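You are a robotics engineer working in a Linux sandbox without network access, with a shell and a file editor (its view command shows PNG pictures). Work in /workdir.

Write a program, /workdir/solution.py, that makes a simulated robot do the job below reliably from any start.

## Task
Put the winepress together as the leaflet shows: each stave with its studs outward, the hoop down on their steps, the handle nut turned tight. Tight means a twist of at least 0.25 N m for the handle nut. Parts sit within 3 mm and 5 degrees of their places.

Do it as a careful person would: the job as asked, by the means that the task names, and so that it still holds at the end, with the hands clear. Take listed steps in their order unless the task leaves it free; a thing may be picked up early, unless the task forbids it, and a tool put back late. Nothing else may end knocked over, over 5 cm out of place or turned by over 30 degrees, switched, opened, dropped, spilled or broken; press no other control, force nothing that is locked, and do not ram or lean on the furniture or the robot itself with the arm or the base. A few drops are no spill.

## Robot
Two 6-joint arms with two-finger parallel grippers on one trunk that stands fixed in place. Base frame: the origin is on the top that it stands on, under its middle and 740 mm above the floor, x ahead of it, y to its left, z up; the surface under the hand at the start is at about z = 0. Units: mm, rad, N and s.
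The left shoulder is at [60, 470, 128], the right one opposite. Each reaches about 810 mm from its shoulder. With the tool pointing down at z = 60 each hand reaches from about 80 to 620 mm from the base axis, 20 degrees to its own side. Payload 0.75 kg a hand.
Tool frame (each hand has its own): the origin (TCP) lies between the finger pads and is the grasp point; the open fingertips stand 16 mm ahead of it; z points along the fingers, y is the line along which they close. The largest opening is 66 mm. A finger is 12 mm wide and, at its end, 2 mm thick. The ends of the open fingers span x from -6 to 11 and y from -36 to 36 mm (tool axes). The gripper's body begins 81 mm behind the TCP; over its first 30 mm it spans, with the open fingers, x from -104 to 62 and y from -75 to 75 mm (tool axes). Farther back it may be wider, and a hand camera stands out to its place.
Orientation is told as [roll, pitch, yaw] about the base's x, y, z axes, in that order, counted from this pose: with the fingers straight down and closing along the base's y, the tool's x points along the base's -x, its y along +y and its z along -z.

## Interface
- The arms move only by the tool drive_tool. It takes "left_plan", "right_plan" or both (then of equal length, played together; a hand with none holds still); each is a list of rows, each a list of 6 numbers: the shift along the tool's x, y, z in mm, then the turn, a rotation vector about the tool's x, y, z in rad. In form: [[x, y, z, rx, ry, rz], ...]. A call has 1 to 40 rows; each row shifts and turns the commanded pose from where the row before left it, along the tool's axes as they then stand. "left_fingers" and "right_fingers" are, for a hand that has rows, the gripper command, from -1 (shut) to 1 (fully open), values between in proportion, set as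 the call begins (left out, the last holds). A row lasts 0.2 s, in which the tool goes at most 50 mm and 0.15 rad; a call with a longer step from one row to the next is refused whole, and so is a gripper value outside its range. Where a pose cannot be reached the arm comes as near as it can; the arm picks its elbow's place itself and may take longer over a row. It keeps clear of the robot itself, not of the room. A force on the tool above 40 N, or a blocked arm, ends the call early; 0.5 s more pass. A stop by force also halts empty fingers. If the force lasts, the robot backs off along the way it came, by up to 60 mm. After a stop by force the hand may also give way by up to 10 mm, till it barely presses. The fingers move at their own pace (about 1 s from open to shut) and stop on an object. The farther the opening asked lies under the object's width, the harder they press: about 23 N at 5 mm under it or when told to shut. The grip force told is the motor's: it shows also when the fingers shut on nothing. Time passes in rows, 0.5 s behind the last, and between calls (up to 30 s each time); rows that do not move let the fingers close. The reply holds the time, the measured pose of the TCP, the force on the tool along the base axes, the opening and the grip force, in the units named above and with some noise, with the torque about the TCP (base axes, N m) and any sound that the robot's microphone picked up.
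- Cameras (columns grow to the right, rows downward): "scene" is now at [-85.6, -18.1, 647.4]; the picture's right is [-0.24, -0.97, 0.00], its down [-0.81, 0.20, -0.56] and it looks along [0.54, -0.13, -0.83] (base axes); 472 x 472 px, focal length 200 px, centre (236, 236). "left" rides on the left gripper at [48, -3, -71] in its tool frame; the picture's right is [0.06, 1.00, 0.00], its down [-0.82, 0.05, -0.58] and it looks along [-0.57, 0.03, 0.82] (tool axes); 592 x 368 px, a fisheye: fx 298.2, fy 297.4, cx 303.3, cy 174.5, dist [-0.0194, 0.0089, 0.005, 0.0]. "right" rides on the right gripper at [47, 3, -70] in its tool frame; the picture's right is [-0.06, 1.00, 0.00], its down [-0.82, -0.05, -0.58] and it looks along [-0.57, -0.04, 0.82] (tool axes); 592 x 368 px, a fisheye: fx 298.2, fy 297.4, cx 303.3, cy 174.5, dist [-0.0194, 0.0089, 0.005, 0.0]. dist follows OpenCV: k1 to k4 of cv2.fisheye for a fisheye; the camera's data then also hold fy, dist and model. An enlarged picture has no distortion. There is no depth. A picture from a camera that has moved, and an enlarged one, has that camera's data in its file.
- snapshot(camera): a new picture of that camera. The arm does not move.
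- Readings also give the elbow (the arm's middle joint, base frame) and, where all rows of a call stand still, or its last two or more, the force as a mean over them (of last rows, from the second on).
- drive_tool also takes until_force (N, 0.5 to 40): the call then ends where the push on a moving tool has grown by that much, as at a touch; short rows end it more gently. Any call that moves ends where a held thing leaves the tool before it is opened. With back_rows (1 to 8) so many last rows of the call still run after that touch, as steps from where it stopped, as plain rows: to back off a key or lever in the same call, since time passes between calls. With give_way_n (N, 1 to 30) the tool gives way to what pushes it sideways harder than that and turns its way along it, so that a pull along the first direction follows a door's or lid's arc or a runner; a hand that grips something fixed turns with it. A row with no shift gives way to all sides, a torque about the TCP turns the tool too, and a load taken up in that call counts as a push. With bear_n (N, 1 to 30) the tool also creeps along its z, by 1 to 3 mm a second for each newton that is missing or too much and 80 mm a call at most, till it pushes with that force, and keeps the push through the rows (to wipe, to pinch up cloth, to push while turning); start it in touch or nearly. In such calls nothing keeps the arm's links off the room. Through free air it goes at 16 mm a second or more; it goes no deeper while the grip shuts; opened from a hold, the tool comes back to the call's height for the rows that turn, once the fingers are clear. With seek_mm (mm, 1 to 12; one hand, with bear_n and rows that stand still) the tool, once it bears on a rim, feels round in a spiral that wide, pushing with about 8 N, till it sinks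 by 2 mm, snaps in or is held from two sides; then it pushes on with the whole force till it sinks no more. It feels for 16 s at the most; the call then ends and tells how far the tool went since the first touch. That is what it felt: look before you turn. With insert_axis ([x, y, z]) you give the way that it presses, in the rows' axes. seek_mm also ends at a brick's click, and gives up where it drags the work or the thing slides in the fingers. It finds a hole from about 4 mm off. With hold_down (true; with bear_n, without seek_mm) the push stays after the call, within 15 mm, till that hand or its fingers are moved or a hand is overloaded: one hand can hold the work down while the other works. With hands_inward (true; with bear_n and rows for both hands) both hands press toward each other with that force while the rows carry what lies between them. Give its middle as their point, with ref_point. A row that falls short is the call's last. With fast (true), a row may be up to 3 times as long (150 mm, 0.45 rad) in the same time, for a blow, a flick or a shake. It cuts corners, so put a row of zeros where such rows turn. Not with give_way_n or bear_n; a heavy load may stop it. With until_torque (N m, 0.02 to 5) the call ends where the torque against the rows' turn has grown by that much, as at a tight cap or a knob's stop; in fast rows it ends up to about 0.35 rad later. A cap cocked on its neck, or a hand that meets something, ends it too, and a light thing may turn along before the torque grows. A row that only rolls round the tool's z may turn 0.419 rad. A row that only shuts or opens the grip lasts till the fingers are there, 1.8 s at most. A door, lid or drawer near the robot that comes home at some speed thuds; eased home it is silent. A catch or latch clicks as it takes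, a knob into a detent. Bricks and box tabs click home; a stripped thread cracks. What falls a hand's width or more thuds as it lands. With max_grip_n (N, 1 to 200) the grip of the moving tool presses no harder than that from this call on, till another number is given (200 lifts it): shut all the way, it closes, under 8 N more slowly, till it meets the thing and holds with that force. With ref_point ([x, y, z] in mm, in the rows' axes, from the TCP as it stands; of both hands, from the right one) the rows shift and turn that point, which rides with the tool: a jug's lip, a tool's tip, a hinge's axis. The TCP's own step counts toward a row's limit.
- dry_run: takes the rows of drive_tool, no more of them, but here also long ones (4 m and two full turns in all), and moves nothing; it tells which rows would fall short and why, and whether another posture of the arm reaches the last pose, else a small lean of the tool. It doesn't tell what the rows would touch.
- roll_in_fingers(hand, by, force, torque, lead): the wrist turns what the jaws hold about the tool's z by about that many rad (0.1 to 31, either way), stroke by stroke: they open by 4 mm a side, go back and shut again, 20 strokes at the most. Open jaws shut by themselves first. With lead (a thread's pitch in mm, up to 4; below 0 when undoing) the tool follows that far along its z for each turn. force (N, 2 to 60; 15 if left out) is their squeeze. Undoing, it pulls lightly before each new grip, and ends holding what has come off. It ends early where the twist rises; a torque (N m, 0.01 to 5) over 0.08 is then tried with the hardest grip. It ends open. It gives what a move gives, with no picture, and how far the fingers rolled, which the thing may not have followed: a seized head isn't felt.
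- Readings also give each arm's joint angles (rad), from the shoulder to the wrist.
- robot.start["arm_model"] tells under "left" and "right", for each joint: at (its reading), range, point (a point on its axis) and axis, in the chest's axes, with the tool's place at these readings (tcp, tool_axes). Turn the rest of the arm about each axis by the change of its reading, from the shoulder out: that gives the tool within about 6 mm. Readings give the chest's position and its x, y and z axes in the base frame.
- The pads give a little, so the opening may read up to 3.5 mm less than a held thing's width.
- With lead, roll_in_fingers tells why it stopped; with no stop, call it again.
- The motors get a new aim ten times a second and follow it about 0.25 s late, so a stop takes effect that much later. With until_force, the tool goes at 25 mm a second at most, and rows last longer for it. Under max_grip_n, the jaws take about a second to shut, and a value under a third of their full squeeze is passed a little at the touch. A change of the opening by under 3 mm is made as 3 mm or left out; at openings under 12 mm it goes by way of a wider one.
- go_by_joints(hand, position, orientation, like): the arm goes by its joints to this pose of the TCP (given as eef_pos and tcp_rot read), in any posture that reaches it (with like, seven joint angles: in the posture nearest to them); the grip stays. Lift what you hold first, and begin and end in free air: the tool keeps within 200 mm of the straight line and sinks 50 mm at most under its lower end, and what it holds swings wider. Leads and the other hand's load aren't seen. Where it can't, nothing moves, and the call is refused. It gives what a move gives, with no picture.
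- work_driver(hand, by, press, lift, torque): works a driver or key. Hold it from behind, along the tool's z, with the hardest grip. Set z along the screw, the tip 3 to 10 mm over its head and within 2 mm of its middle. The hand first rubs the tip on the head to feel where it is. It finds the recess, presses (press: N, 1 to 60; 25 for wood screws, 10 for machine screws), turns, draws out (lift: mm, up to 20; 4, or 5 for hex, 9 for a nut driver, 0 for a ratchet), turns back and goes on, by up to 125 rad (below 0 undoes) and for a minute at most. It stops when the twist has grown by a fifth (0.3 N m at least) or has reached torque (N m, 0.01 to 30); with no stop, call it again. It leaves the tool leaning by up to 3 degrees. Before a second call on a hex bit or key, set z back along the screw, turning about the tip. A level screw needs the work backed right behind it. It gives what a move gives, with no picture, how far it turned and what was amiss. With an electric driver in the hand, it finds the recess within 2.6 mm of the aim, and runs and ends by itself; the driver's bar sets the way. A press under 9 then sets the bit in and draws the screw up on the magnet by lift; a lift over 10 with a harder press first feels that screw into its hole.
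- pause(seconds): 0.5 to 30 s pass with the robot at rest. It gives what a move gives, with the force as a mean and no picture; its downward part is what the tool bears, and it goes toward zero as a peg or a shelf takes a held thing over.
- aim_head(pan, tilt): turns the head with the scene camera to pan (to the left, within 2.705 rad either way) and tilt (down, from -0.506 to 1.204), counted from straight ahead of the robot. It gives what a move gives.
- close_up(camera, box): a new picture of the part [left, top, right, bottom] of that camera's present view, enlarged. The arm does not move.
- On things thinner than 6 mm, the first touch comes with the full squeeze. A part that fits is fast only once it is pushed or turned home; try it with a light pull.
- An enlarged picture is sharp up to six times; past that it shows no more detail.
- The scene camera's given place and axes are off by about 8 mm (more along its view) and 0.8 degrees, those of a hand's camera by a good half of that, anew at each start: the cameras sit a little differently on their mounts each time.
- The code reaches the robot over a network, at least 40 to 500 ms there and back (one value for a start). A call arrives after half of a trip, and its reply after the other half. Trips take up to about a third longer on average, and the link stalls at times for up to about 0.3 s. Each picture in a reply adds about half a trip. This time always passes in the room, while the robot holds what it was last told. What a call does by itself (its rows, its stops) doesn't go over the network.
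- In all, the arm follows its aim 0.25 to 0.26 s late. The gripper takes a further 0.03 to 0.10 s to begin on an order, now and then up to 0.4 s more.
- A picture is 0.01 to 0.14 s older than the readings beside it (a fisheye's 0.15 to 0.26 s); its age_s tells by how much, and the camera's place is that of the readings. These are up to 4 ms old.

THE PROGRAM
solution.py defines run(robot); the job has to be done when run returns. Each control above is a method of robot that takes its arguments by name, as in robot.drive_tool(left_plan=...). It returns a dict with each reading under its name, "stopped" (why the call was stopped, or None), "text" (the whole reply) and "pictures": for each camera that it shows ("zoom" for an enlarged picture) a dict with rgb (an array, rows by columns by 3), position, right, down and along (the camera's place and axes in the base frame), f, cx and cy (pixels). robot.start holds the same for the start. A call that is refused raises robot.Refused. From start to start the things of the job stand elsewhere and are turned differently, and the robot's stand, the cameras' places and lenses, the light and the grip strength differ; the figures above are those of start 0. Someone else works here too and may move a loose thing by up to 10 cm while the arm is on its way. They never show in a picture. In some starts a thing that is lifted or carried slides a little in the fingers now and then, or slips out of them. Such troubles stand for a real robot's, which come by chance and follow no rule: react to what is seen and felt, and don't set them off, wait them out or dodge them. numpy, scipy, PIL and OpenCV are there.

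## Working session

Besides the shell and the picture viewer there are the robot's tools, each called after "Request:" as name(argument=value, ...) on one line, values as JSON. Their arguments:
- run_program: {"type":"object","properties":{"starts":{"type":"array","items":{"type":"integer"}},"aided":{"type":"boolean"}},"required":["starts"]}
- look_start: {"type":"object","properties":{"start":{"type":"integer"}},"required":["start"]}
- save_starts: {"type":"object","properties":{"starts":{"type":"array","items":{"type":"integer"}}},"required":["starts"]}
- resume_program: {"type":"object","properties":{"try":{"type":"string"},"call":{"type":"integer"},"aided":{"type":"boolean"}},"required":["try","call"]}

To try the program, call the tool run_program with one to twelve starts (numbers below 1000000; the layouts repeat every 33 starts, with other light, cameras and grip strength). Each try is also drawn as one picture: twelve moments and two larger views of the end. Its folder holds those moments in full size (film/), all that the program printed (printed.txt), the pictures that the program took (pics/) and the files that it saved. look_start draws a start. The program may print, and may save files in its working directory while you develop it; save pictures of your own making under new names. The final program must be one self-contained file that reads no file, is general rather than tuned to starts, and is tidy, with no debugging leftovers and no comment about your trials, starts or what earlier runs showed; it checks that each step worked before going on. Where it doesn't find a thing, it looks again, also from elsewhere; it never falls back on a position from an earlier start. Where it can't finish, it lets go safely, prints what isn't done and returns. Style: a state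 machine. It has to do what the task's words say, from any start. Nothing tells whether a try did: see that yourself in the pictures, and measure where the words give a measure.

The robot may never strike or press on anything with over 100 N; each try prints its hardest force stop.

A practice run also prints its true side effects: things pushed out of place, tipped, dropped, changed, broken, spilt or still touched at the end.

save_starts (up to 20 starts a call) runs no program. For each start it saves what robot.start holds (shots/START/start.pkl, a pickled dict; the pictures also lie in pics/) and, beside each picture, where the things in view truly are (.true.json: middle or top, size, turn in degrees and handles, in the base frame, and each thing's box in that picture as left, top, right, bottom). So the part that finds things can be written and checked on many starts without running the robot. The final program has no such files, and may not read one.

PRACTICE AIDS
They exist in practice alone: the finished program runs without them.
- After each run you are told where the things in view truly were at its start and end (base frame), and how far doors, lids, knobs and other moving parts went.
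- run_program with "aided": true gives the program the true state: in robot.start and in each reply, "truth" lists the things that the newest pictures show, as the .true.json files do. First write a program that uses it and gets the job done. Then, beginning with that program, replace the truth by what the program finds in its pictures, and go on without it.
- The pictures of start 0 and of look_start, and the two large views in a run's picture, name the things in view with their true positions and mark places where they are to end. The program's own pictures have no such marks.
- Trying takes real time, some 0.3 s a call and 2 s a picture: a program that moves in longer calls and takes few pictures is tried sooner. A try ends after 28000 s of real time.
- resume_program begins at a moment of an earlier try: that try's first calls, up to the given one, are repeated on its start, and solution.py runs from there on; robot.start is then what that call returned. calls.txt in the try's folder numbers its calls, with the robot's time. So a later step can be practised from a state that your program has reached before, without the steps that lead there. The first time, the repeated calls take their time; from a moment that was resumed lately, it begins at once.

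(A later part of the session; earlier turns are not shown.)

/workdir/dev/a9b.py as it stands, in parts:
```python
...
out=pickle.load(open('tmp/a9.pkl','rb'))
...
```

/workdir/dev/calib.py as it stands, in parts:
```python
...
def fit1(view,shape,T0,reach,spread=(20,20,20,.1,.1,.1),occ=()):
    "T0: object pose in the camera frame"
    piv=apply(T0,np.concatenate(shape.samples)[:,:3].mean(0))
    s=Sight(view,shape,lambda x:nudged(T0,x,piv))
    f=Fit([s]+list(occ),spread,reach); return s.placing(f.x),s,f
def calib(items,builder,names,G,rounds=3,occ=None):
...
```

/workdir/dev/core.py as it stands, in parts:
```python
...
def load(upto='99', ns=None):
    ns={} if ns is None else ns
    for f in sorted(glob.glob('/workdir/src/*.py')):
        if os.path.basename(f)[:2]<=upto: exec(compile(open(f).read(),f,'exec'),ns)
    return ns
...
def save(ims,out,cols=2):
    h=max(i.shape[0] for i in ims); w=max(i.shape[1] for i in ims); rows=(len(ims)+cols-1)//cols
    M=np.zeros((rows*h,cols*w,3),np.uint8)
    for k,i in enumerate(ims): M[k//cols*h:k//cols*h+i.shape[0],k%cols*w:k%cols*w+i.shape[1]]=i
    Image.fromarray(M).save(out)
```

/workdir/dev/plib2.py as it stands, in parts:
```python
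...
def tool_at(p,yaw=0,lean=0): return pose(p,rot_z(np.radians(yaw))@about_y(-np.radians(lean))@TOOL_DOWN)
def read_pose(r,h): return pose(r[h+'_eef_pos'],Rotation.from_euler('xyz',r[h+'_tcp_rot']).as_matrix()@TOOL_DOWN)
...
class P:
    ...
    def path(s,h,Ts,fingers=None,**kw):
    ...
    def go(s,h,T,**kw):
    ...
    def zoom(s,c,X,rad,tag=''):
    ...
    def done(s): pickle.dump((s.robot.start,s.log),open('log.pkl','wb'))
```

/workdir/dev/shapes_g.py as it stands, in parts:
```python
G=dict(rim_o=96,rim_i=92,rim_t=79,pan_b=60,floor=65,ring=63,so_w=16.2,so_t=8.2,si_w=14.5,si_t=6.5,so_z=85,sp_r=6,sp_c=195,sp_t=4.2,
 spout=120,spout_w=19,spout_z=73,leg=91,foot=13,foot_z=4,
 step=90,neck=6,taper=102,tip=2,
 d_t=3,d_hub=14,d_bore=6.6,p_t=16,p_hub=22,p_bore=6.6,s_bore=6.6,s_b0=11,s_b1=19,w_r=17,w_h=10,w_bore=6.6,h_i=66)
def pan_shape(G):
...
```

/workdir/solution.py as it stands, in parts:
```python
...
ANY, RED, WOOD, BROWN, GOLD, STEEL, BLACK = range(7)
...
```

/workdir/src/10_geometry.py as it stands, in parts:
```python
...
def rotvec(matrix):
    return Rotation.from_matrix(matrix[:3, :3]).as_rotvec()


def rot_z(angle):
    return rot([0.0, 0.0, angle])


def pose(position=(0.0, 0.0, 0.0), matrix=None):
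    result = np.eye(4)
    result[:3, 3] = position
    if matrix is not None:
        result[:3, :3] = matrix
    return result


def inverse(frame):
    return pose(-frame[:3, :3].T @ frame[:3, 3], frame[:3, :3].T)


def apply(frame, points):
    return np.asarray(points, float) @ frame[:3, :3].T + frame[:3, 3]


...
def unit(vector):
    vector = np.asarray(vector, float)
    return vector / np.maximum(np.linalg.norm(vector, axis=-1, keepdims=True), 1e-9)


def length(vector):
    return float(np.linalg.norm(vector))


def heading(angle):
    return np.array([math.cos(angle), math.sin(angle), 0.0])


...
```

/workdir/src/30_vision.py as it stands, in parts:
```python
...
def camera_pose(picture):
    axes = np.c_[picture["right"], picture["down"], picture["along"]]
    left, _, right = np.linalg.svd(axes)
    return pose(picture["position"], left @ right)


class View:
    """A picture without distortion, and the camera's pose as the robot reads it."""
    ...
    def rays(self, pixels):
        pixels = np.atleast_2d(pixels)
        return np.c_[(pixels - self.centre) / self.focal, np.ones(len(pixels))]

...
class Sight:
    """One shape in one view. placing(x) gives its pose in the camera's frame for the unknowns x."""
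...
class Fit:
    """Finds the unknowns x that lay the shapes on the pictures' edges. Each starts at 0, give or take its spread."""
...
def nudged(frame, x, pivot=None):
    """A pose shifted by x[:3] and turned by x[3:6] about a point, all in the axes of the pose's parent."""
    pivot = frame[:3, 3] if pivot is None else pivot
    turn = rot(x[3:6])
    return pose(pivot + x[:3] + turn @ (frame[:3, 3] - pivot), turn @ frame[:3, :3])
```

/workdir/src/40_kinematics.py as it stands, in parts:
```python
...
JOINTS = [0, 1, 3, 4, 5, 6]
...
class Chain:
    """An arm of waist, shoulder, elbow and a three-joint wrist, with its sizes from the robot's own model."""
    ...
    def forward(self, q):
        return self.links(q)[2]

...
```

```bash
cd /workdir && cat > dev/p6.py <<'E'
def run(robot):
    a=P(robot)
    park={'left':tool_at([250,450,330]),'right':tool_at([250,-450,330])}
    for h in park: a.go(h,park[h])
    a.r=robot.aim_head(pan=0.0,tilt=0.95)
    p=robot.snapshot(camera='scene'); a.log.append(dict(kind='pic',tag='wide',h='scene',pic=p['pictures']['scene'],truth=p.get('truth')))
    robot.start['pictures']['scene']=p['pictures']['scene']
    T=p['truth']; get=lambda n:[t for t in T if t['name']==n]
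    for y in (300,-300): a.zoom('scene',[240,y,0],400,'half')
    pan=get('press pan')[0]['centre']
    a.zoom('scene',[560,pan[1],100],280,'leaflet')
    a.zoom('scene',[pan[0],pan[1],90],135,'pan')
    a.zoom('scene',np.mean([t['centre'] for t in get('stave')],0),160,'rack')
    for n in ('hoop','drain disc','pressing plate','spacer block'):
        for t in get(n): a.zoom('scene',t['centre'],100,n)
    a.done()
E
cat src/*.py dev/plib2.py dev/p6.py > solution.py
```

```text
(no output)
```

Request:
run_program(starts=[0,4,8,10,16,19,25,29], aided=true)

```text
start 0: the program ran to its end; ended at 9 s after 14 calls; force stops 0; side effects: none; picture: runs/010_start0/film.png
truly, at the start (base frame, mm): press pan middle [393.0, -157.0, 100.0], turned 179.0 degrees; stave middle [435.0, 259.0, 62.0], turned -92.0 degrees; stave middle [433.0, 211.0, 62.0], turned -92.0 degrees; stave middle [431.0, 163.0, 62.0], turned -92.0 degrees; stave middle [429.0, 115.0, 62.0], turned -92.0 degrees; stave middle [427.0, 67.0, 62.0], turned -92.0 degrees; stave middle [385.0, 261.0, 62.0], turned -92.0 degrees; stave middle [383.0, 213.0, 62.0], turned -92.0 degrees; stave middle [381.0, 165.0, 62.0], turned -92.0 degrees; stave middle [379.0, 117.0, 62.0], turned -92.0 degrees; stave middle [377.0, 69.0, 62.0], turned -92.0 degrees; hoop middle [422.0, -386.0, 9.0], turned -94.0 degrees; drain disc middle [211.0, -250.0, 11.0], turned 93.0 degrees; pressing plate middle [230.0, -410.0, 15.0], turned 86.0 degrees; spacer block middle [529.0, -515.0, 15.0], turned -152.0 degrees; spacer block middle [347.0, -616.0, 15.0], turned -24.0 degrees
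truly, at the end (base frame, mm): press pan middle [393.0, -157.0, 100.0], turned 179.0 degrees; stave middle [435.0, 259.0, 62.0], turned -92.0 degrees; stave middle [433.0, 211.0, 62.0], turned -92.0 degrees; stave middle [431.0, 163.0, 62.0], turned -92.0 degrees; stave middle [429.0, 115.0, 62.0], turned -92.0 degrees; stave middle [427.0, 67.0, 62.0], turned -92.0 degrees; stave middle [385.0, 261.0, 62.0], turned -92.0 degrees; stave middle [383.0, 213.0, 62.0], turned -92.0 degrees; stave middle [381.0, 165.0, 62.0], turned -92.0 degrees; stave middle [379.0, 117.0, 62.0], turned -92.0 degrees; stave middle [377.0, 69.0, 62.0], turned -92.0 degrees; hoop middle [422.0, -386.0, 9.0], turned -94.0 degrees; drain disc middle [211.0, -250.0, 11.0], turned 93.0 degrees; pressing plate middle [230.0, -410.0, 15.0], turned 86.0 degrees; spacer block middle [529.0, -515.0, 15.0], turned -152.0 degrees; spacer block middle [347.0, -616.0, 15.0], turned -24.0 degrees

start 4: the program ran to its end; ended at 9 s after 14 calls; force stops 0; side effects: none; picture: runs/010_start4/film.png
truly, at the start (base frame, mm): press pan middle [333.0, 12.0, 100.0], turned -83.0 degrees; stave middle [454.0, 376.0, 62.0], turned -95.0 degrees; stave middle [450.0, 329.0, 62.0], turned -95.0 degrees; stave middle [446.0, 281.0, 62.0], turned -95.0 degrees; stave middle [442.0, 233.0, 62.0], turned -95.0 degrees; stave middle [438.0, 185.0, 62.0], turned -95.0 degrees; stave middle [405.0, 381.0, 62.0], turned -95.0 degrees; stave middle [401.0, 333.0, 62.0], turned -95.0 degrees; stave middle [397.0, 285.0, 62.0], turned -95.0 degrees; stave middle [393.0, 237.0, 62.0], turned -95.0 degrees; stave middle [389.0, 189.0, 62.0], turned -95.0 degrees; hoop middle [458.0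, -279.0, 9.0], turned -6.0 degrees; drain disc middle [291.0, -207.0, 11.0], turned 3.0 degrees; pressing plate middle [287.0, -379.0, 15.0], turned 175.0 degrees; spacer block middle [125.0, -325.0, 15.0], turned -148.0 degrees; spacer block middle [483.0, -419.0, 15.0], turned -73.0 degrees
truly, at the end (base frame, mm): press pan middle [333.0, 12.0, 100.0], turned -83.0 degrees; stave middle [454.0, 376.0, 62.0], turned -95.0 degrees; stave middle [450.0, 329.0, 62.0], turned -95.0 degrees; stave middle [446.0, 281.0, 62.0], turned -95.0 degrees; stave middle [442.0, 233.0, 62.0], turned -95.0 degrees; stave middle [438.0, 185.0, 62.0], turned -95.0 degrees; stave middle [405.0, 381.0, 62.0], turned -95.0 degrees; stave middle [401.0, 333.0, 62.0], turned -95.0 degrees; stave middle [397.0, 285.0, 62.0], turned -95.0 degrees; stave middle [393.0, 237.0, 62.0], turned -95.0 degrees; stave middle [389.0, 189.0, 62.0], turned -95.0 degrees; hoop middle [458.0, -279.0, 9.0], turned -6.0 degrees; drain disc middle [291.0, -207.0, 11.0], turned 3.0 degrees; pressing plate middle [287.0, -379.0, 15.0], turned 175.0 degrees; spacer block middle [125.0, -325.0, 15.0], turned -148.0 degrees; spacer block middle [483.0, -419.0, 15.0], turned -73.0 degrees

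start 8: the program ran to its end; ended at 4 s after 14 calls; force stops 0; side effects: none; picture: runs/010_start8/film.png
truly, at the start (base frame, mm): press pan middle [367.0, 51.0, 100.0], turned 14.0 degrees; stave middle [328.0, 466.0, 62.0], turned -70.0 degrees; stave middle [344.0, 421.0, 62.0], turned -70.0 degrees; stave middle [361.0, 376.0, 62.0], turned -70.0 degrees; stave middle [377.0, 331.0, 62.0], turned -70.0 degrees; stave middle [393.0, 285.0, 62.0], turned -70.0 degrees; stave middle [281.0, 449.0, 62.0], turned -70.0 degrees; stave middle [297.0, 404.0, 62.0], turned -70.0 degrees; stave middle [314.0, 359.0, 62.0], turned -70.0 degrees; stave middle [330.0, 314.0, 62.0], turned -70.0 degrees; stave middle [346.0, 268.0, 62.0], turned -70.0 degrees; hoop middle [387.0, -201.0, 9.0], turned -80.0 degrees; drain disc middle [143.0, 10.0, 11.0], turned -12.0 degrees; pressing plate middle [150.0, -233.0, 15.0], turned 10.0 degrees; spacer block middle [223.0, -364.0, 15.0], turned 64.0 degrees; spacer block middle [530.0, -187.0, 15.0], turned 165.0 degrees
truly, at the end (base frame, mm): press pan middle [367.0, 51.0, 100.0], turned 14.0 degrees; stave middle [328.0, 466.0, 62.0], turned -70.0 degrees; stave middle [344.0, 421.0, 62.0], turned -70.0 degrees; stave middle [361.0, 376.0, 62.0], turned -70.0 degrees; stave middle [377.0, 331.0, 62.0], turned -70.0 degrees; stave middle [393.0, 285.0, 62.0], turned -70.0 degrees; stave middle [281.0, 449.0, 62.0], turned -70.0 degrees; stave middle [297.0, 404.0, 62.0], turned -70.0 degrees; stave middle [314.0, 359.0, 62.0], turned -70.0 degrees; stave middle [330.0, 314.0, 62.0], turned -70.0 degrees; stave middle [346.0, 268.0, 62.0], turned -70.0 degrees; hoop middle [387.0, -201.0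, 9.0], turned -80.0 degrees; drain disc middle [143.0, 10.0, 11.0], turned -12.0 degrees; pressing plate middle [150.0, -233.0, 15.0], turned 10.0 degrees; spacer block middle [223.0, -364.0, 15.0], turned 64.0 degrees; spacer block middle [530.0, -187.0, 15.0], turned 165.0 degrees

start 10: the program ran to its end; ended at 14 s after 14 calls; force stops 0; side effects: none; picture: runs/010_start10/film.png
truly, at the start (base frame, mm): press pan middle [205.0, -56.0, 100.0], turned -97.0 degrees; stave middle [433.0, 355.0, 62.0], turned -102.0 degrees; stave middle [423.0, 308.0, 62.0], turned -102.0 degrees; stave middle [414.0, 261.0, 62.0], turned -102.0 degrees; stave middle [404.0, 214.0, 62.0], turned -102.0 degrees; stave middle [394.0, 167.0, 62.0], turned -102.0 degrees; stave middle [384.0, 365.0, 62.0], turned -102.0 degrees; stave middle [375.0, 318.0, 62.0], turned -102.0 degrees; stave middle [365.0, 271.0, 62.0], turned -102.0 degrees; stave middle [355.0, 224.0, 62.0], turned -102.0 degrees; stave middle [345.0, 177.0, 62.0], turned -102.0 degrees; hoop middle [432.0, -258.0, 9.0], turned -89.0 degrees; drain disc middle [256.0, -263.0, 11.0], turned -72.0 degrees; pressing plate middle [263.0, -400.0, 15.0], turned -82.0 degrees; spacer block middle [566.0, -309.0, 15.0], turned 41.0 degrees; spacer block middle [477.0, -408.0, 15.0], turned 164.0 degrees
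truly, at the end (base frame, mm): press pan middle [205.0, -56.0, 100.0], turned -97.0 degrees; stave middle [433.0, 355.0, 62.0], turned -102.0 degrees; stave middle [423.0, 308.0, 62.0], turned -102.0 degrees; stave middle [414.0, 261.0, 62.0], turned -102.0 degrees; stave middle [404.0, 214.0, 62.0], turned -102.0 degrees; stave middle [394.0, 167.0, 62.0], turned -102.0 degrees; stave middle [384.0, 365.0, 62.0], turned -102.0 degrees; stave middle [375.0, 318.0, 62.0], turned -102.0 degrees; stave middle [365.0, 271.0, 62.0], turned -102.0 degrees; stave middle [355.0, 224.0, 62.0], turned -102.0 degrees; stave middle [345.0, 177.0, 62.0], turned -102.0 degrees; hoop middle [432.0, -258.0, 9.0], turned -89.0 degrees; drain disc middle [256.0, -263.0, 11.0], turned -72.0 degrees; pressing plate middle [263.0, -400.0, 15.0], turned -82.0 degrees; spacer block middle [566.0, -309.0, 15.0], turned 41.0 degrees; spacer block middle [477.0, -408.0, 15.0], turned 164.0 degrees

start 16: the program ran to its end; ended at 5 s after 14 calls; force stops 0; side effects: none; picture: runs/010_start16/film.png
truly, at the start (base frame, mm): press pan middle [215.0, 7.0, 100.0], turned 93.0 degrees; stave middle [251.0, 385.0, 62.0], turned -74.0 degrees; stave middle [264.0, 339.0, 62.0], turned -74.0 degrees; stave middle [277.0, 293.0, 62.0], turned -74.0 degrees; stave middle [291.0, 247.0, 62.0], turned -74.0 degrees; stave middle [304.0, 200.0, 62.0], turned -74.0 degrees; stave middle [203.0, 371.0, 62.0], turned -74.0 degrees; stave middle [216.0, 325.0, 62.0], turned -74.0 degrees; stave middle [229.0, 279.0, 62.0], turned -74.0 degrees; stave middle [243.0, 233.0, 62.0], turned -74.0 degrees; stave middle [256.0, 187.0, 62.0], turned -74.0 degrees; hoop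 middle [364.0, -202.0, 9.0], turned -94.0 degrees; drain disc middle [202.0, -182.0, 11.0], turned -87.0 degrees; pressing plate middle [36.0, -299.0, 15.0], turned -117.0 degrees; spacer block middle [294.0, -411.0, 15.0], turned -110.0 degrees; spacer block middle [412.0, -13.0, 15.0], turned 27.0 degrees
truly, at the end (base frame, mm): press pan middle [215.0, 7.0, 100.0], turned 93.0 degrees; stave middle [251.0, 385.0, 62.0], turned -74.0 degrees; stave middle [264.0, 339.0, 62.0], turned -74.0 degrees; stave middle [277.0, 293.0, 62.0], turned -74.0 degrees; stave middle [291.0, 247.0, 62.0], turned -74.0 degrees; stave middle [304.0, 200.0, 62.0], turned -74.0 degrees; stave middle [203.0, 371.0, 62.0], turned -74.0 degrees; stave middle [216.0, 325.0, 62.0], turned -74.0 degrees; stave middle [229.0, 279.0, 62.0], turned -74.0 degrees; stave middle [243.0, 233.0, 62.0], turned -74.0 degrees; stave middle [256.0, 187.0, 62.0], turned -74.0 degrees; hoop middle [364.0, -202.0, 9.0], turned -94.0 degrees; drain disc middle [202.0, -182.0, 11.0], turned -87.0 degrees; pressing plate middle [36.0, -299.0, 15.0], turned -117.0 degrees; spacer block middle [294.0, -411.0, 15.0], turned -110.0 degrees; spacer block middle [412.0, -13.0, 15.0], turned 27.0 degrees

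start 19: the program ran to its end; ended at 9 s after 14 calls; force stops 0; side effects: none; picture: runs/010_start19/film.png
truly, at the start (base frame, mm): press pan middle [260.0, -35.0, 100.0], turned -79.0 degrees; stave middle [395.0, 321.0, 62.0], turned -90.0 degrees; stave middle [395.0, 273.0, 62.0], turned -90.0 degrees; stave middle [395.0, 225.0, 62.0], turned -90.0 degrees; stave middle [395.0, 177.0, 62.0], turned -90.0 degrees; stave middle [395.0, 129.0, 62.0], turned -90.0 degrees; stave middle [345.0, 321.0, 62.0], turned -90.0 degrees; stave middle [345.0, 273.0, 62.0], turned -90.0 degrees; stave middle [345.0, 225.0, 62.0], turned -90.0 degrees; stave middle [345.0, 177.0, 62.0], turned -90.0 degrees; stave middle [345.0, 129.0, 62.0], turned -90.0 degrees; hoop middle [413.0, -245.0, 9.0], turned -92.0 degrees; drain disc middle [165.0, -276.0, 11.0], turned -166.0 degrees; pressing plate middle [248.0, -503.0, 15.0], turned 173.0 degrees; spacer block middle [376.0, -495.0, 15.0], turned -17.0 degrees; spacer block middle [454.0, -378.0, 15.0], turned 48.0 degrees
truly, at the end (base frame, mm): press pan middle [260.0, -35.0, 100.0], turned -79.0 degrees; stave middle [395.0, 321.0, 62.0], turned -90.0 degrees; stave middle [395.0, 273.0, 62.0], turned -90.0 degrees; stave middle [395.0, 225.0, 62.0], turned -90.0 degrees; stave middle [395.0, 177.0, 62.0], turned -90.0 degrees; stave middle [395.0, 129.0, 62.0], turned -90.0 degrees; stave middle [345.0, 321.0, 62.0], turned -90.0 degrees; stave middle [345.0, 273.0, 62.0], turned -90.0 degrees; stave middle [345.0, 225.0, 62.0], turned -90.0 degrees; stave middle [345.0, 177.0, 62.0], turned -90.0 degrees; stave middle [345.0, 129.0, 62.0], turned -90.0 degrees; hoop middle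 [413.0, -245.0, 9.0], turned -92.0 degrees; drain disc middle [165.0, -276.0, 11.0], turned -166.0 degrees; pressing plate middle [248.0, -503.0, 15.0], turned 173.0 degrees; spacer block middle [376.0, -495.0, 15.0], turned -17.0 degrees; spacer block middle [454.0, -378.0, 15.0], turned 48.0 degrees

start 25: the program ran to its end; ended at 5 s after 14 calls; force stops 0; side effects: none; picture: runs/010_start25/film.png
truly, at the start (base frame, mm): press pan middle [335.0, 165.0, 100.0], turned -89.0 degrees; stave middle [315.0, 567.0, 62.0], turned -68.0 degrees; stave middle [332.0, 523.0, 62.0], turned -68.0 degrees; stave middle [350.0, 478.0, 62.0], turned -68.0 degrees; stave middle [367.0, 433.0, 62.0], turned -68.0 degrees; stave middle [385.0, 389.0, 62.0], turned -68.0 degrees; stave middle [268.0, 549.0, 62.0], turned -68.0 degrees; stave middle [286.0, 504.0, 62.0], turned -68.0 degrees; stave middle [303.0, 460.0, 62.0], turned -68.0 degrees; stave middle [321.0, 415.0, 62.0], turned -68.0 degrees; stave middle [338.0, 370.0, 62.0], turned -68.0 degrees; hoop middle [414.0, -59.0, 9.0], turned -98.0 degrees; drain disc middle [210.0, -73.0, 11.0], turned -115.0 degrees; pressing plate middle [179.0, -257.0, 15.0], turned -40.0 degrees; spacer block middle [461.0, -303.0, 15.0], turned -113.0 degrees; spacer block middle [512.0, -216.0, 15.0], turned 154.0 degrees
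truly, at the end (base frame, mm): press pan middle [335.0, 165.0, 100.0], turned -89.0 degrees; stave middle [315.0, 567.0, 62.0], turned -68.0 degrees; stave middle [332.0, 523.0, 62.0], turned -68.0 degrees; stave middle [350.0, 478.0, 62.0], turned -68.0 degrees; stave middle [367.0, 433.0, 62.0], turned -68.0 degrees; stave middle [385.0, 389.0, 62.0], turned -68.0 degrees; stave middle [268.0, 549.0, 62.0], turned -68.0 degrees; stave middle [286.0, 504.0, 62.0], turned -68.0 degrees; stave middle [303.0, 460.0, 62.0], turned -68.0 degrees; stave middle [321.0, 415.0, 62.0], turned -68.0 degrees; stave middle [338.0, 370.0, 62.0], turned -68.0 degrees; hoop middle [414.0, -59.0, 9.0], turned -98.0 degrees; drain disc middle [210.0, -73.0, 11.0], turned -115.0 degrees; pressing plate middle [179.0, -257.0, 15.0], turned -40.0 degrees; spacer block middle [461.0, -303.0, 15.0], turned -113.0 degrees; spacer block middle [512.0, -216.0, 15.0], turned 154.0 degrees

start 29: the program ran to its end; ended at 5 s after 14 calls; force stops 0; side effects: none; picture: runs/010_start29/film.png
truly, at the start (base frame, mm): press pan middle [369.0, -3.0, 100.0], turned -93.0 degrees; stave middle [411.0, 415.0, 62.0], turned -89.0 degrees; stave middle [412.0, 367.0, 62.0], turned -89.0 degrees; stave middle [412.0, 319.0, 62.0], turned -89.0 degrees; stave middle [413.0, 271.0, 62.0], turned -89.0 degrees; stave middle [414.0, 223.0, 62.0], turned -89.0 degrees; stave middle [361.0, 414.0, 62.0], turned -89.0 degrees; stave middle [362.0, 366.0, 62.0], turned -89.0 degrees; stave middle [362.0, 318.0, 62.0], turned -89.0 degrees; stave middle [363.0, 270.0, 62.0], turned -89.0 degrees; stave middle [364.0, 222.0, 62.0], turned -89.0 degrees; hoop middle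 [435.0, -218.0, 9.0], turned 176.0 degrees; drain disc middle [122.0, -98.0, 11.0], turned 29.0 degrees; pressing plate middle [247.0, -372.0, 15.0], turned -9.0 degrees; spacer block middle [376.0, -371.0, 15.0], turned -83.0 degrees; spacer block middle [578.0, -358.0, 15.0], turned 140.0 degrees
truly, at the end (base frame, mm): press pan middle [369.0, -3.0, 100.0], turned -93.0 degrees; stave middle [411.0, 415.0, 62.0], turned -89.0 degrees; stave middle [412.0, 367.0, 62.0], turned -89.0 degrees; stave middle [412.0, 319.0, 62.0], turned -89.0 degrees; stave middle [413.0, 271.0, 62.0], turned -89.0 degrees; stave middle [414.0, 223.0, 62.0], turned -89.0 degrees; stave middle [361.0, 414.0, 62.0], turned -89.0 degrees; stave middle [362.0, 366.0, 62.0], turned -89.0 degrees; stave middle [362.0, 318.0, 62.0], turned -89.0 degrees; stave middle [363.0, 270.0, 62.0], turned -89.0 degrees; stave middle [364.0, 222.0, 62.0], turned -89.0 degrees; hoop middle [435.0, -218.0, 9.0], turned 176.0 degrees; drain disc middle [122.0, -98.0, 11.0], turned 29.0 degrees; pressing plate middle [247.0, -372.0, 15.0], turned -9.0 degrees; spacer block middle [376.0, -371.0, 15.0], turned -83.0 degrees; spacer block middle [578.0, -358.0, 15.0], turned 140.0 degrees
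```

```bash
cd /workdir && python3 - <<'E'
import sys; sys.path.insert(0,'dev')
from core import *
ims=[]
for d in ('010_start0','010_start8','010_start16'):
    st,log=pickle.load(open(f'runs/{d}/log.pkl','rb'))
    ims+=[e['pic']['rgb'] for e in log if e.get('tag') in('leaflet',)]
st,log=pickle.load(open(f'runs/010_start0/log.pkl','rb'))
ims+=[e['pic']['rgb'] for e in log if e.get('tag') in('half','rack')]
save(ims,'tmp/m.png',3)
E
```

```text
(no output)
```

View /workdir/tmp/m.png

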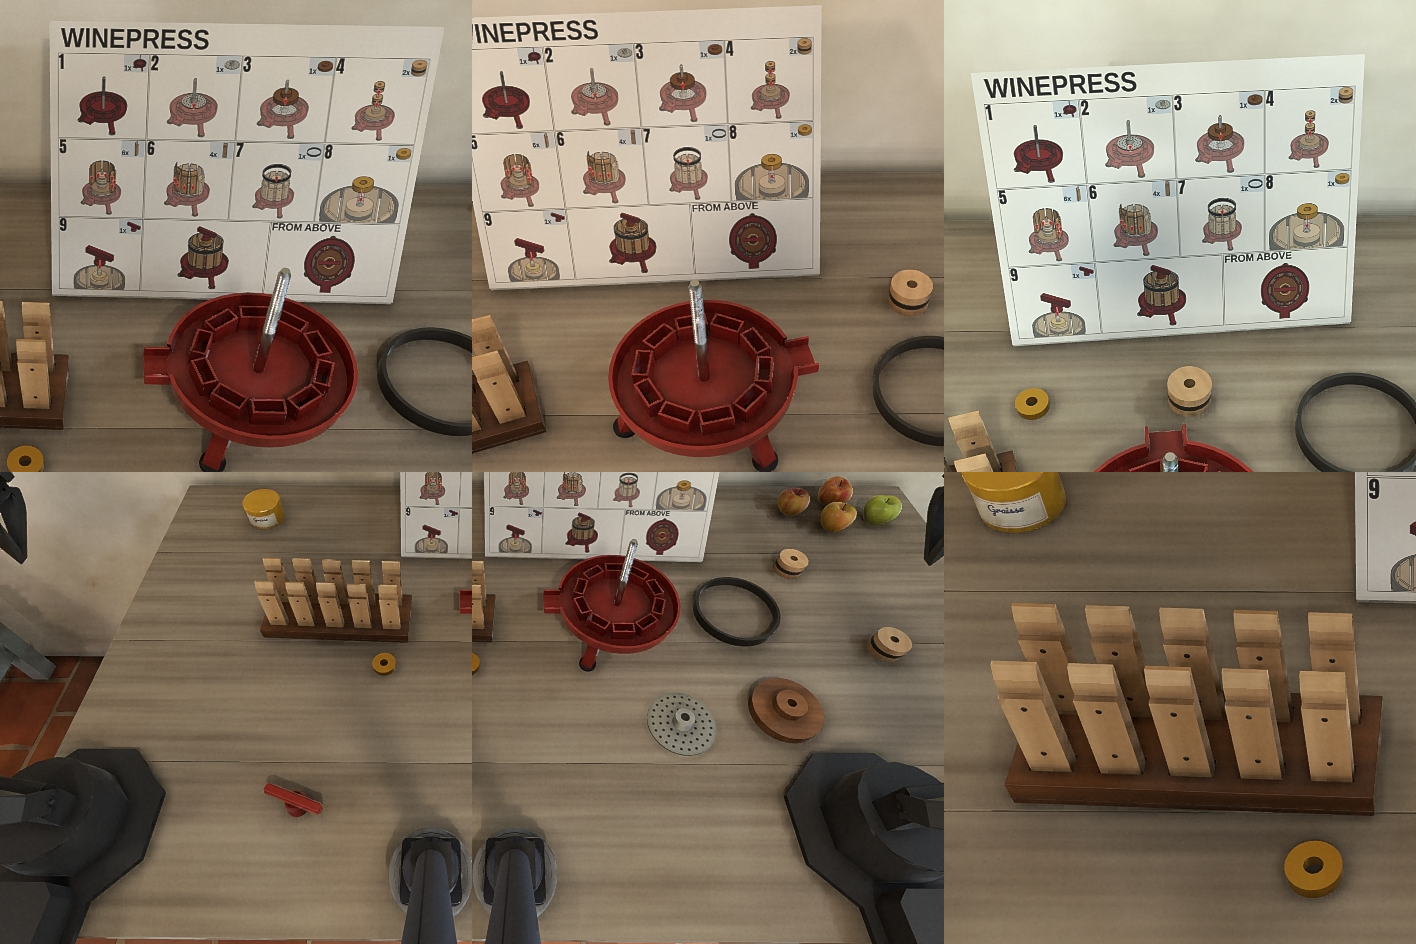

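```bash
cd /workdir && cat > dev/c5.py <<'E'
exec(open('/workdir/dev/calib.py').read())
ns=load('40'); globals().update(ns)
np.set_printoptions(precision=1,suppress=True,linewidth=170)
G.update(rim_o=96,rim_i=92,rim_t=78.4,pan_b=64.8,floor=67,ring=61.9,so_w=16.25,so_t=8.57,si_w=14.05,si_t=6.23,so_z=84,sp_r=5.8,sp_t=3.9,spout_w=17.3,leg=90)
def corr(log):
    e=[e for e in log if e.get('tag')=='pan'][0]; t=[t for t in log[2]['truth'] if t['name']=='press pan'][0] if log[2].get('truth') else None
    a=np.radians(t['yaw']-90); Pn=pose(np.r_[t['centre'][:2],0]-8*heading(a),rot_z(a)); v=View(e['pic']); T0=inverse(v.camera)@Pn; sh=pan_shape(G)
    sg=Sight(v,sh,lambda x:nudged(T0,x,np.zeros(3))); f=Fit([sg],[8,8,8,.015,.015,.015],22); T,sg,f=fit1(v,sh,sg.placing(f.x),3.0); print('sup',sg.support)
    return Pn@inverse(T)@inverse(v.camera)
def ray(v,K,u):
    C=K@v.camera; return C[:3,3],C[:3,:3]@v.rays(np.array(u,float))[0]
def on(v,K,u,z):
    o,d=ray(v,K,u); return o+d*(z-o[2])/d[2]
for d,c in (('010_start16',[(27,73),(420,54),(407,322),(69,346)]),('010_start0',[(49,21),(445,27),(393,303),(53,295)])):
    st,log=pickle.load(open(f'runs/{d}/log.pkl','rb')); K=corr(log); v=View([e for e in log if e.get('tag')=='leaflet'][0]['pic'])
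    BL,BR=on(v,K,c[3],0),on(v,K,c[2],0); w=unit(BL-BR); out=[]
    for u,B in ((c[0],BL),(c[1],BR)):
        o,r=ray(v,K,u); out.append(o+r*((B-o)@w)/(r@w))
    print(BL,BR,length(BL-BR),out[0]-BL,out[1]-BR)
    H=[z for z in range(100,400) if abs(length(on(v,K,c[0],z)-on(v,K,c[1],z))-length(BL-BR))<.5]; print(H,on(v,K,c[0],H[0])-BL,on(v,K,c[1],H[0])-BR)
v=View([e for e in log if e.get('tag')=='rack'][0]['pic'])
S=np.array([t['centre'] for t in log[2]['truth'] if t['name']=='stave']).mean(0)*[1,1,0]; F=inverse(pose(S,rot_z(np.radians(-92-90))))
for u,z in (((61,309),22),((430,322),22),((439,224),22),((62,329),0),((428,342),0)): print('rack',apply(F,on(v,K,u,z)))
for u in ((154,240),(100,282),(232,243),(238,286)):
    o,r=ray(v,K,u); o=apply(F,o); r=F[:3,:3]@r; print('stud',o+r*(31-o[0])/r[0])
v=View([e for e in log if e.get('tag')=='half'][0]['pic'])
for u in ((165,320),(137,277),(70,277),(150,370),(0,300)): print('base',on(v,K,u,18))
for u in ((385,385),(430,355),(430,432)): print('pole',on(v,K,u,10))
for u in ((190,14),(100,190),(20,400),(200,466)): print('table',on(v,K,u,0))
print('jar',on(v,K,(263,28),60))
v=View([e for e in log if e.get('tag')=='half'][1]['pic'])
for u in ((322,30),(366,45),(410,38),(363,18)): print('apple',on(v,K,u,35))
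print(K@v.camera)
for e in log:
    if e.get('tag')=='wide': print(e['pic']['position'],st['pictures']['scene']['position'])
E
python3 dev/c5.py
```

```text
sup 0.8584890557193563
[495.6 197.2   0. ] [ 525. -219.    0.] 417.2401936750234 [150.9  10.7 258.6] [150.1  10.6 258.5]Traceback (most recent call last):
  File "/workdir/dev/c5.py", line 20, in <module>
    H=[z for z in range(100,400) if abs(length(on(v,K,c[0],z)-on(v,K,c[1],z))-length(BL-BR))<.5]; print(H,on(v,K,c[0],H[0])-BL,on(v,K,c[1],H[0])-BR)
                                                                                                                      ~^^^
IndexError: list index out of range
```

```bash
cd /workdir && sed -i '/H=\[z for z/d' dev/c5.py && python3 dev/c5.py
```

```text
sup 0.8584890557193563
[495.6 197.2   0. ] [ 525. -219.    0.] 417.2401936750234 [150.9  10.7 258.6] [150.1  10.6 258.5]
sup 0.9074487378118468
[562.5  55.8   0. ] [ 549.4 -361.     0. ] 417.0174825566679 [135.8  -4.3 265.7] [149.1  -4.7 258.9]
rack [  37.4 -117.4   22. ]
rack [ 38.8 129.4  22. ]
rack [-46.  130.1  22. ]
rack [  38.5 -123.1   -0. ]
rack [ 39.8 127.2   0. ]
stud [ 31.  -40.   89.7]
stud [ 31.  -86.3  44.7]
stud [31.   8.6 89. ]
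stud [31.   4.5 44.8]
base [105.7 351.8  18. ]
base [165.2 411.6  18. ]
base [164.8 506.3  18. ]
base [ 43.8 349.6  18. ]
base [131.7 587.3  18. ]
pole [29.4 54.5 10. ]
pole [65.  -1.5 10. ]
pole [-21.   -1.8  10. ]
table [780.  534.3   0. ]
table [320.3 540.2   0. ]
table [ 12.  509.9   0. ]
table [-55.5 264.6   0. ]
jar [656.  327.4  60. ]
apple [ 680.8 -563.7   35. ]
apple [ 635.5 -633.8   35. ]
apple [ 656.4 -729.1   35. ]
apple [ 719.1 -661.3   35. ]
[[  0.   -0.8   0.6 -79.7]
 [ -1.   -0.    0.   -3.8]
 [ -0.   -0.6  -0.8 641.6]
 [  0.    0.    0.    1. ]]
[-81.2   0.1 649.9] [-81.2   0.1 649.9]
```

```bash
cd /workdir
python3 - <<'E'
exec(open('/workdir/dev/a9b.py').read().split("for s,(st")[0])
np.set_printoptions(precision=3,suppress=True,linewidth=170)
st,log,Pn=out[20]
M=[e['read'] for e in log if e['kind']=='move' and e['h']=='left'][5:80]
for k in ('right_eef_pos','right_tcp_rot','right_joint angles','right_elbow','right_contact_force','right_wrist_torque','right_opening'):
    A=np.array([m[k] for m in M]); print(k,np.diff(A,axis=0).std(0)/1.414*(1000 if 'rot' in k or 'angles' in k else 1),A[0],A[-1])
ch=Chain(st['arm_model']['left'],np.array(st['chest position'])); print(ch.shoulder,ch.upper,ch.fore,ch.hand,ch.crook,ch.sense); print(st['arm_model']['left'])
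D=[];Mo=[]
for e in log:
    if e['h']=='left' and e['kind']=='move':
        T=ch.forward(np.array(e['read']['left_joint angles'])[JOINTS]); d=inverse(T)@read_pose(e['read'],'left'); D.append(np.r_[d[:3,3],rotvec(d)*1000])
    if e['h']=='left' and e['kind']=='pic':
        d=inverse(ch.forward(np.array(e['read']['left_joint angles'])[JOINTS]))@camera_pose(e['pic']);d2=inverse(read_pose(e['read'],'left'))@camera_pose(e['pic']); Mo.append(np.r_[d[:3,3],rotvec(d)*1000,d2[:3,3],rotvec(d2)*1000])
print(np.mean(D,0),np.std(D,0)); print(np.mean(Mo,0),'\n',np.std(Mo,0)); print(e['read']['left_joint angles'],e['read']['left_tcp_rot'],e['read']['left_eef_pos']); print([x for x in log if x['kind']=='pic'][5]['pic'])
E
```

```text
right_eef_pos [0.034 0.012 0.018] [ 251.4 -450.5  324.8] [ 250.  -450.5  325.3]
right_tcp_rot [0.    0.229 0.233] [ 0.002  0.    -0.004] [ 0.002 -0.004 -0.004]
right_joint angles [0.    0.229 0.    0.082 0.    0.    0.163] [ 0.101 -0.492  0.     1.709  0.002  1.925  0.103] [ 0.101 -0.496  0.     1.71   0.002  1.925  0.105]
right_elbow [0.092 0.037 0.084] [ -29.2 -479.2  421.1] [ -30.1 -479.   419.7]
right_contact_force [0.475 0.46  0.565] [ 3.9 -1.   2.6] [ 0.3 -0.1 -0.1]
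right_wrist_torque [0.021 0.021 0.021] [ 0.04 -0.04  0.01] [ 0.02 -0.01  0.07]
right_opening 0.0 66.0 66.0
[ 59.9 469.9 128. ] 305.90013076165883 300.027432079135 199.72468550482185 0.19592964957665363 -1.0
{'at': [0.85399, -0.04451, 0.0, 1.27898, -0.00087, 1.92283, 0.85102], 'range': [[-3.05433, 3.05433], [-1.81514, 1.22173], [0.0, 0.0], [0.03491, 3.10669], [-3.05433, 3.05433], [-1.8326, 2.19911], [-3.05433, 3.05433]], 'point': [[60.0, 470.0, -48.0], [60.0, 470.0, 0.0], [60.0, 470.0, 0.0], [90.3, 435.2, 302.4], [214.3, 292.9, 368.4], [276.4, 221.7, 401.4], [275.3, 223.0, 296.7]], 'axis': [[0.0, 0.0, -1.0], [0.754, 0.6569, 0.0], [0.0, 0.0, 0.0], [0.754, 0.6569, 0.0], [-0.6201, 0.7117, -0.33], [0.7538, 0.6571, 0.0008], [0.0098, -0.0124, 0.9999]], 'slides': [False, False, False, False, False, False, False], 'tcp': [274.5, 224.2, 201.7], 'tool_axes': [[-1.0, 0.0019, 0.009], [0.0021, 0.9999, 0.0124], [-0.009, 0.0124, -0.9999]]}
[ 0.026  0.191 -0.051 -0.072 -0.823 -0.983] [0.234 0.265 0.318 0.937 1.015 1.159]
[  47.541   -2.664  -71.353 -491.875 -462.723 1458.187   47.453   -2.801  -71.313 -491.008 -462.396 1459.276] 
 [0.368 0.313 0.44  1.772 1.125 1.282 0.355 0.249 0.346 1.655 1.382 1.141]
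[2.26, -0.778, 0.0, 2.604, -0.457, 1.34, 1.688] [-0.004, -0.445, -0.683] [48.5, 320.8, 127.4]
{'position': array([181.9, 171.1, 271.6]), 'right': array([ 0.899,  0.436, -0.024]), 'down': array([ 0.207, -0.378,  0.902]), 'along': array([ 0.385, -0.817, -0.43 ]), 'f': 513.4, 'cx': 294.6, 'cy': 471.6, 'age_s': 0.163}
```

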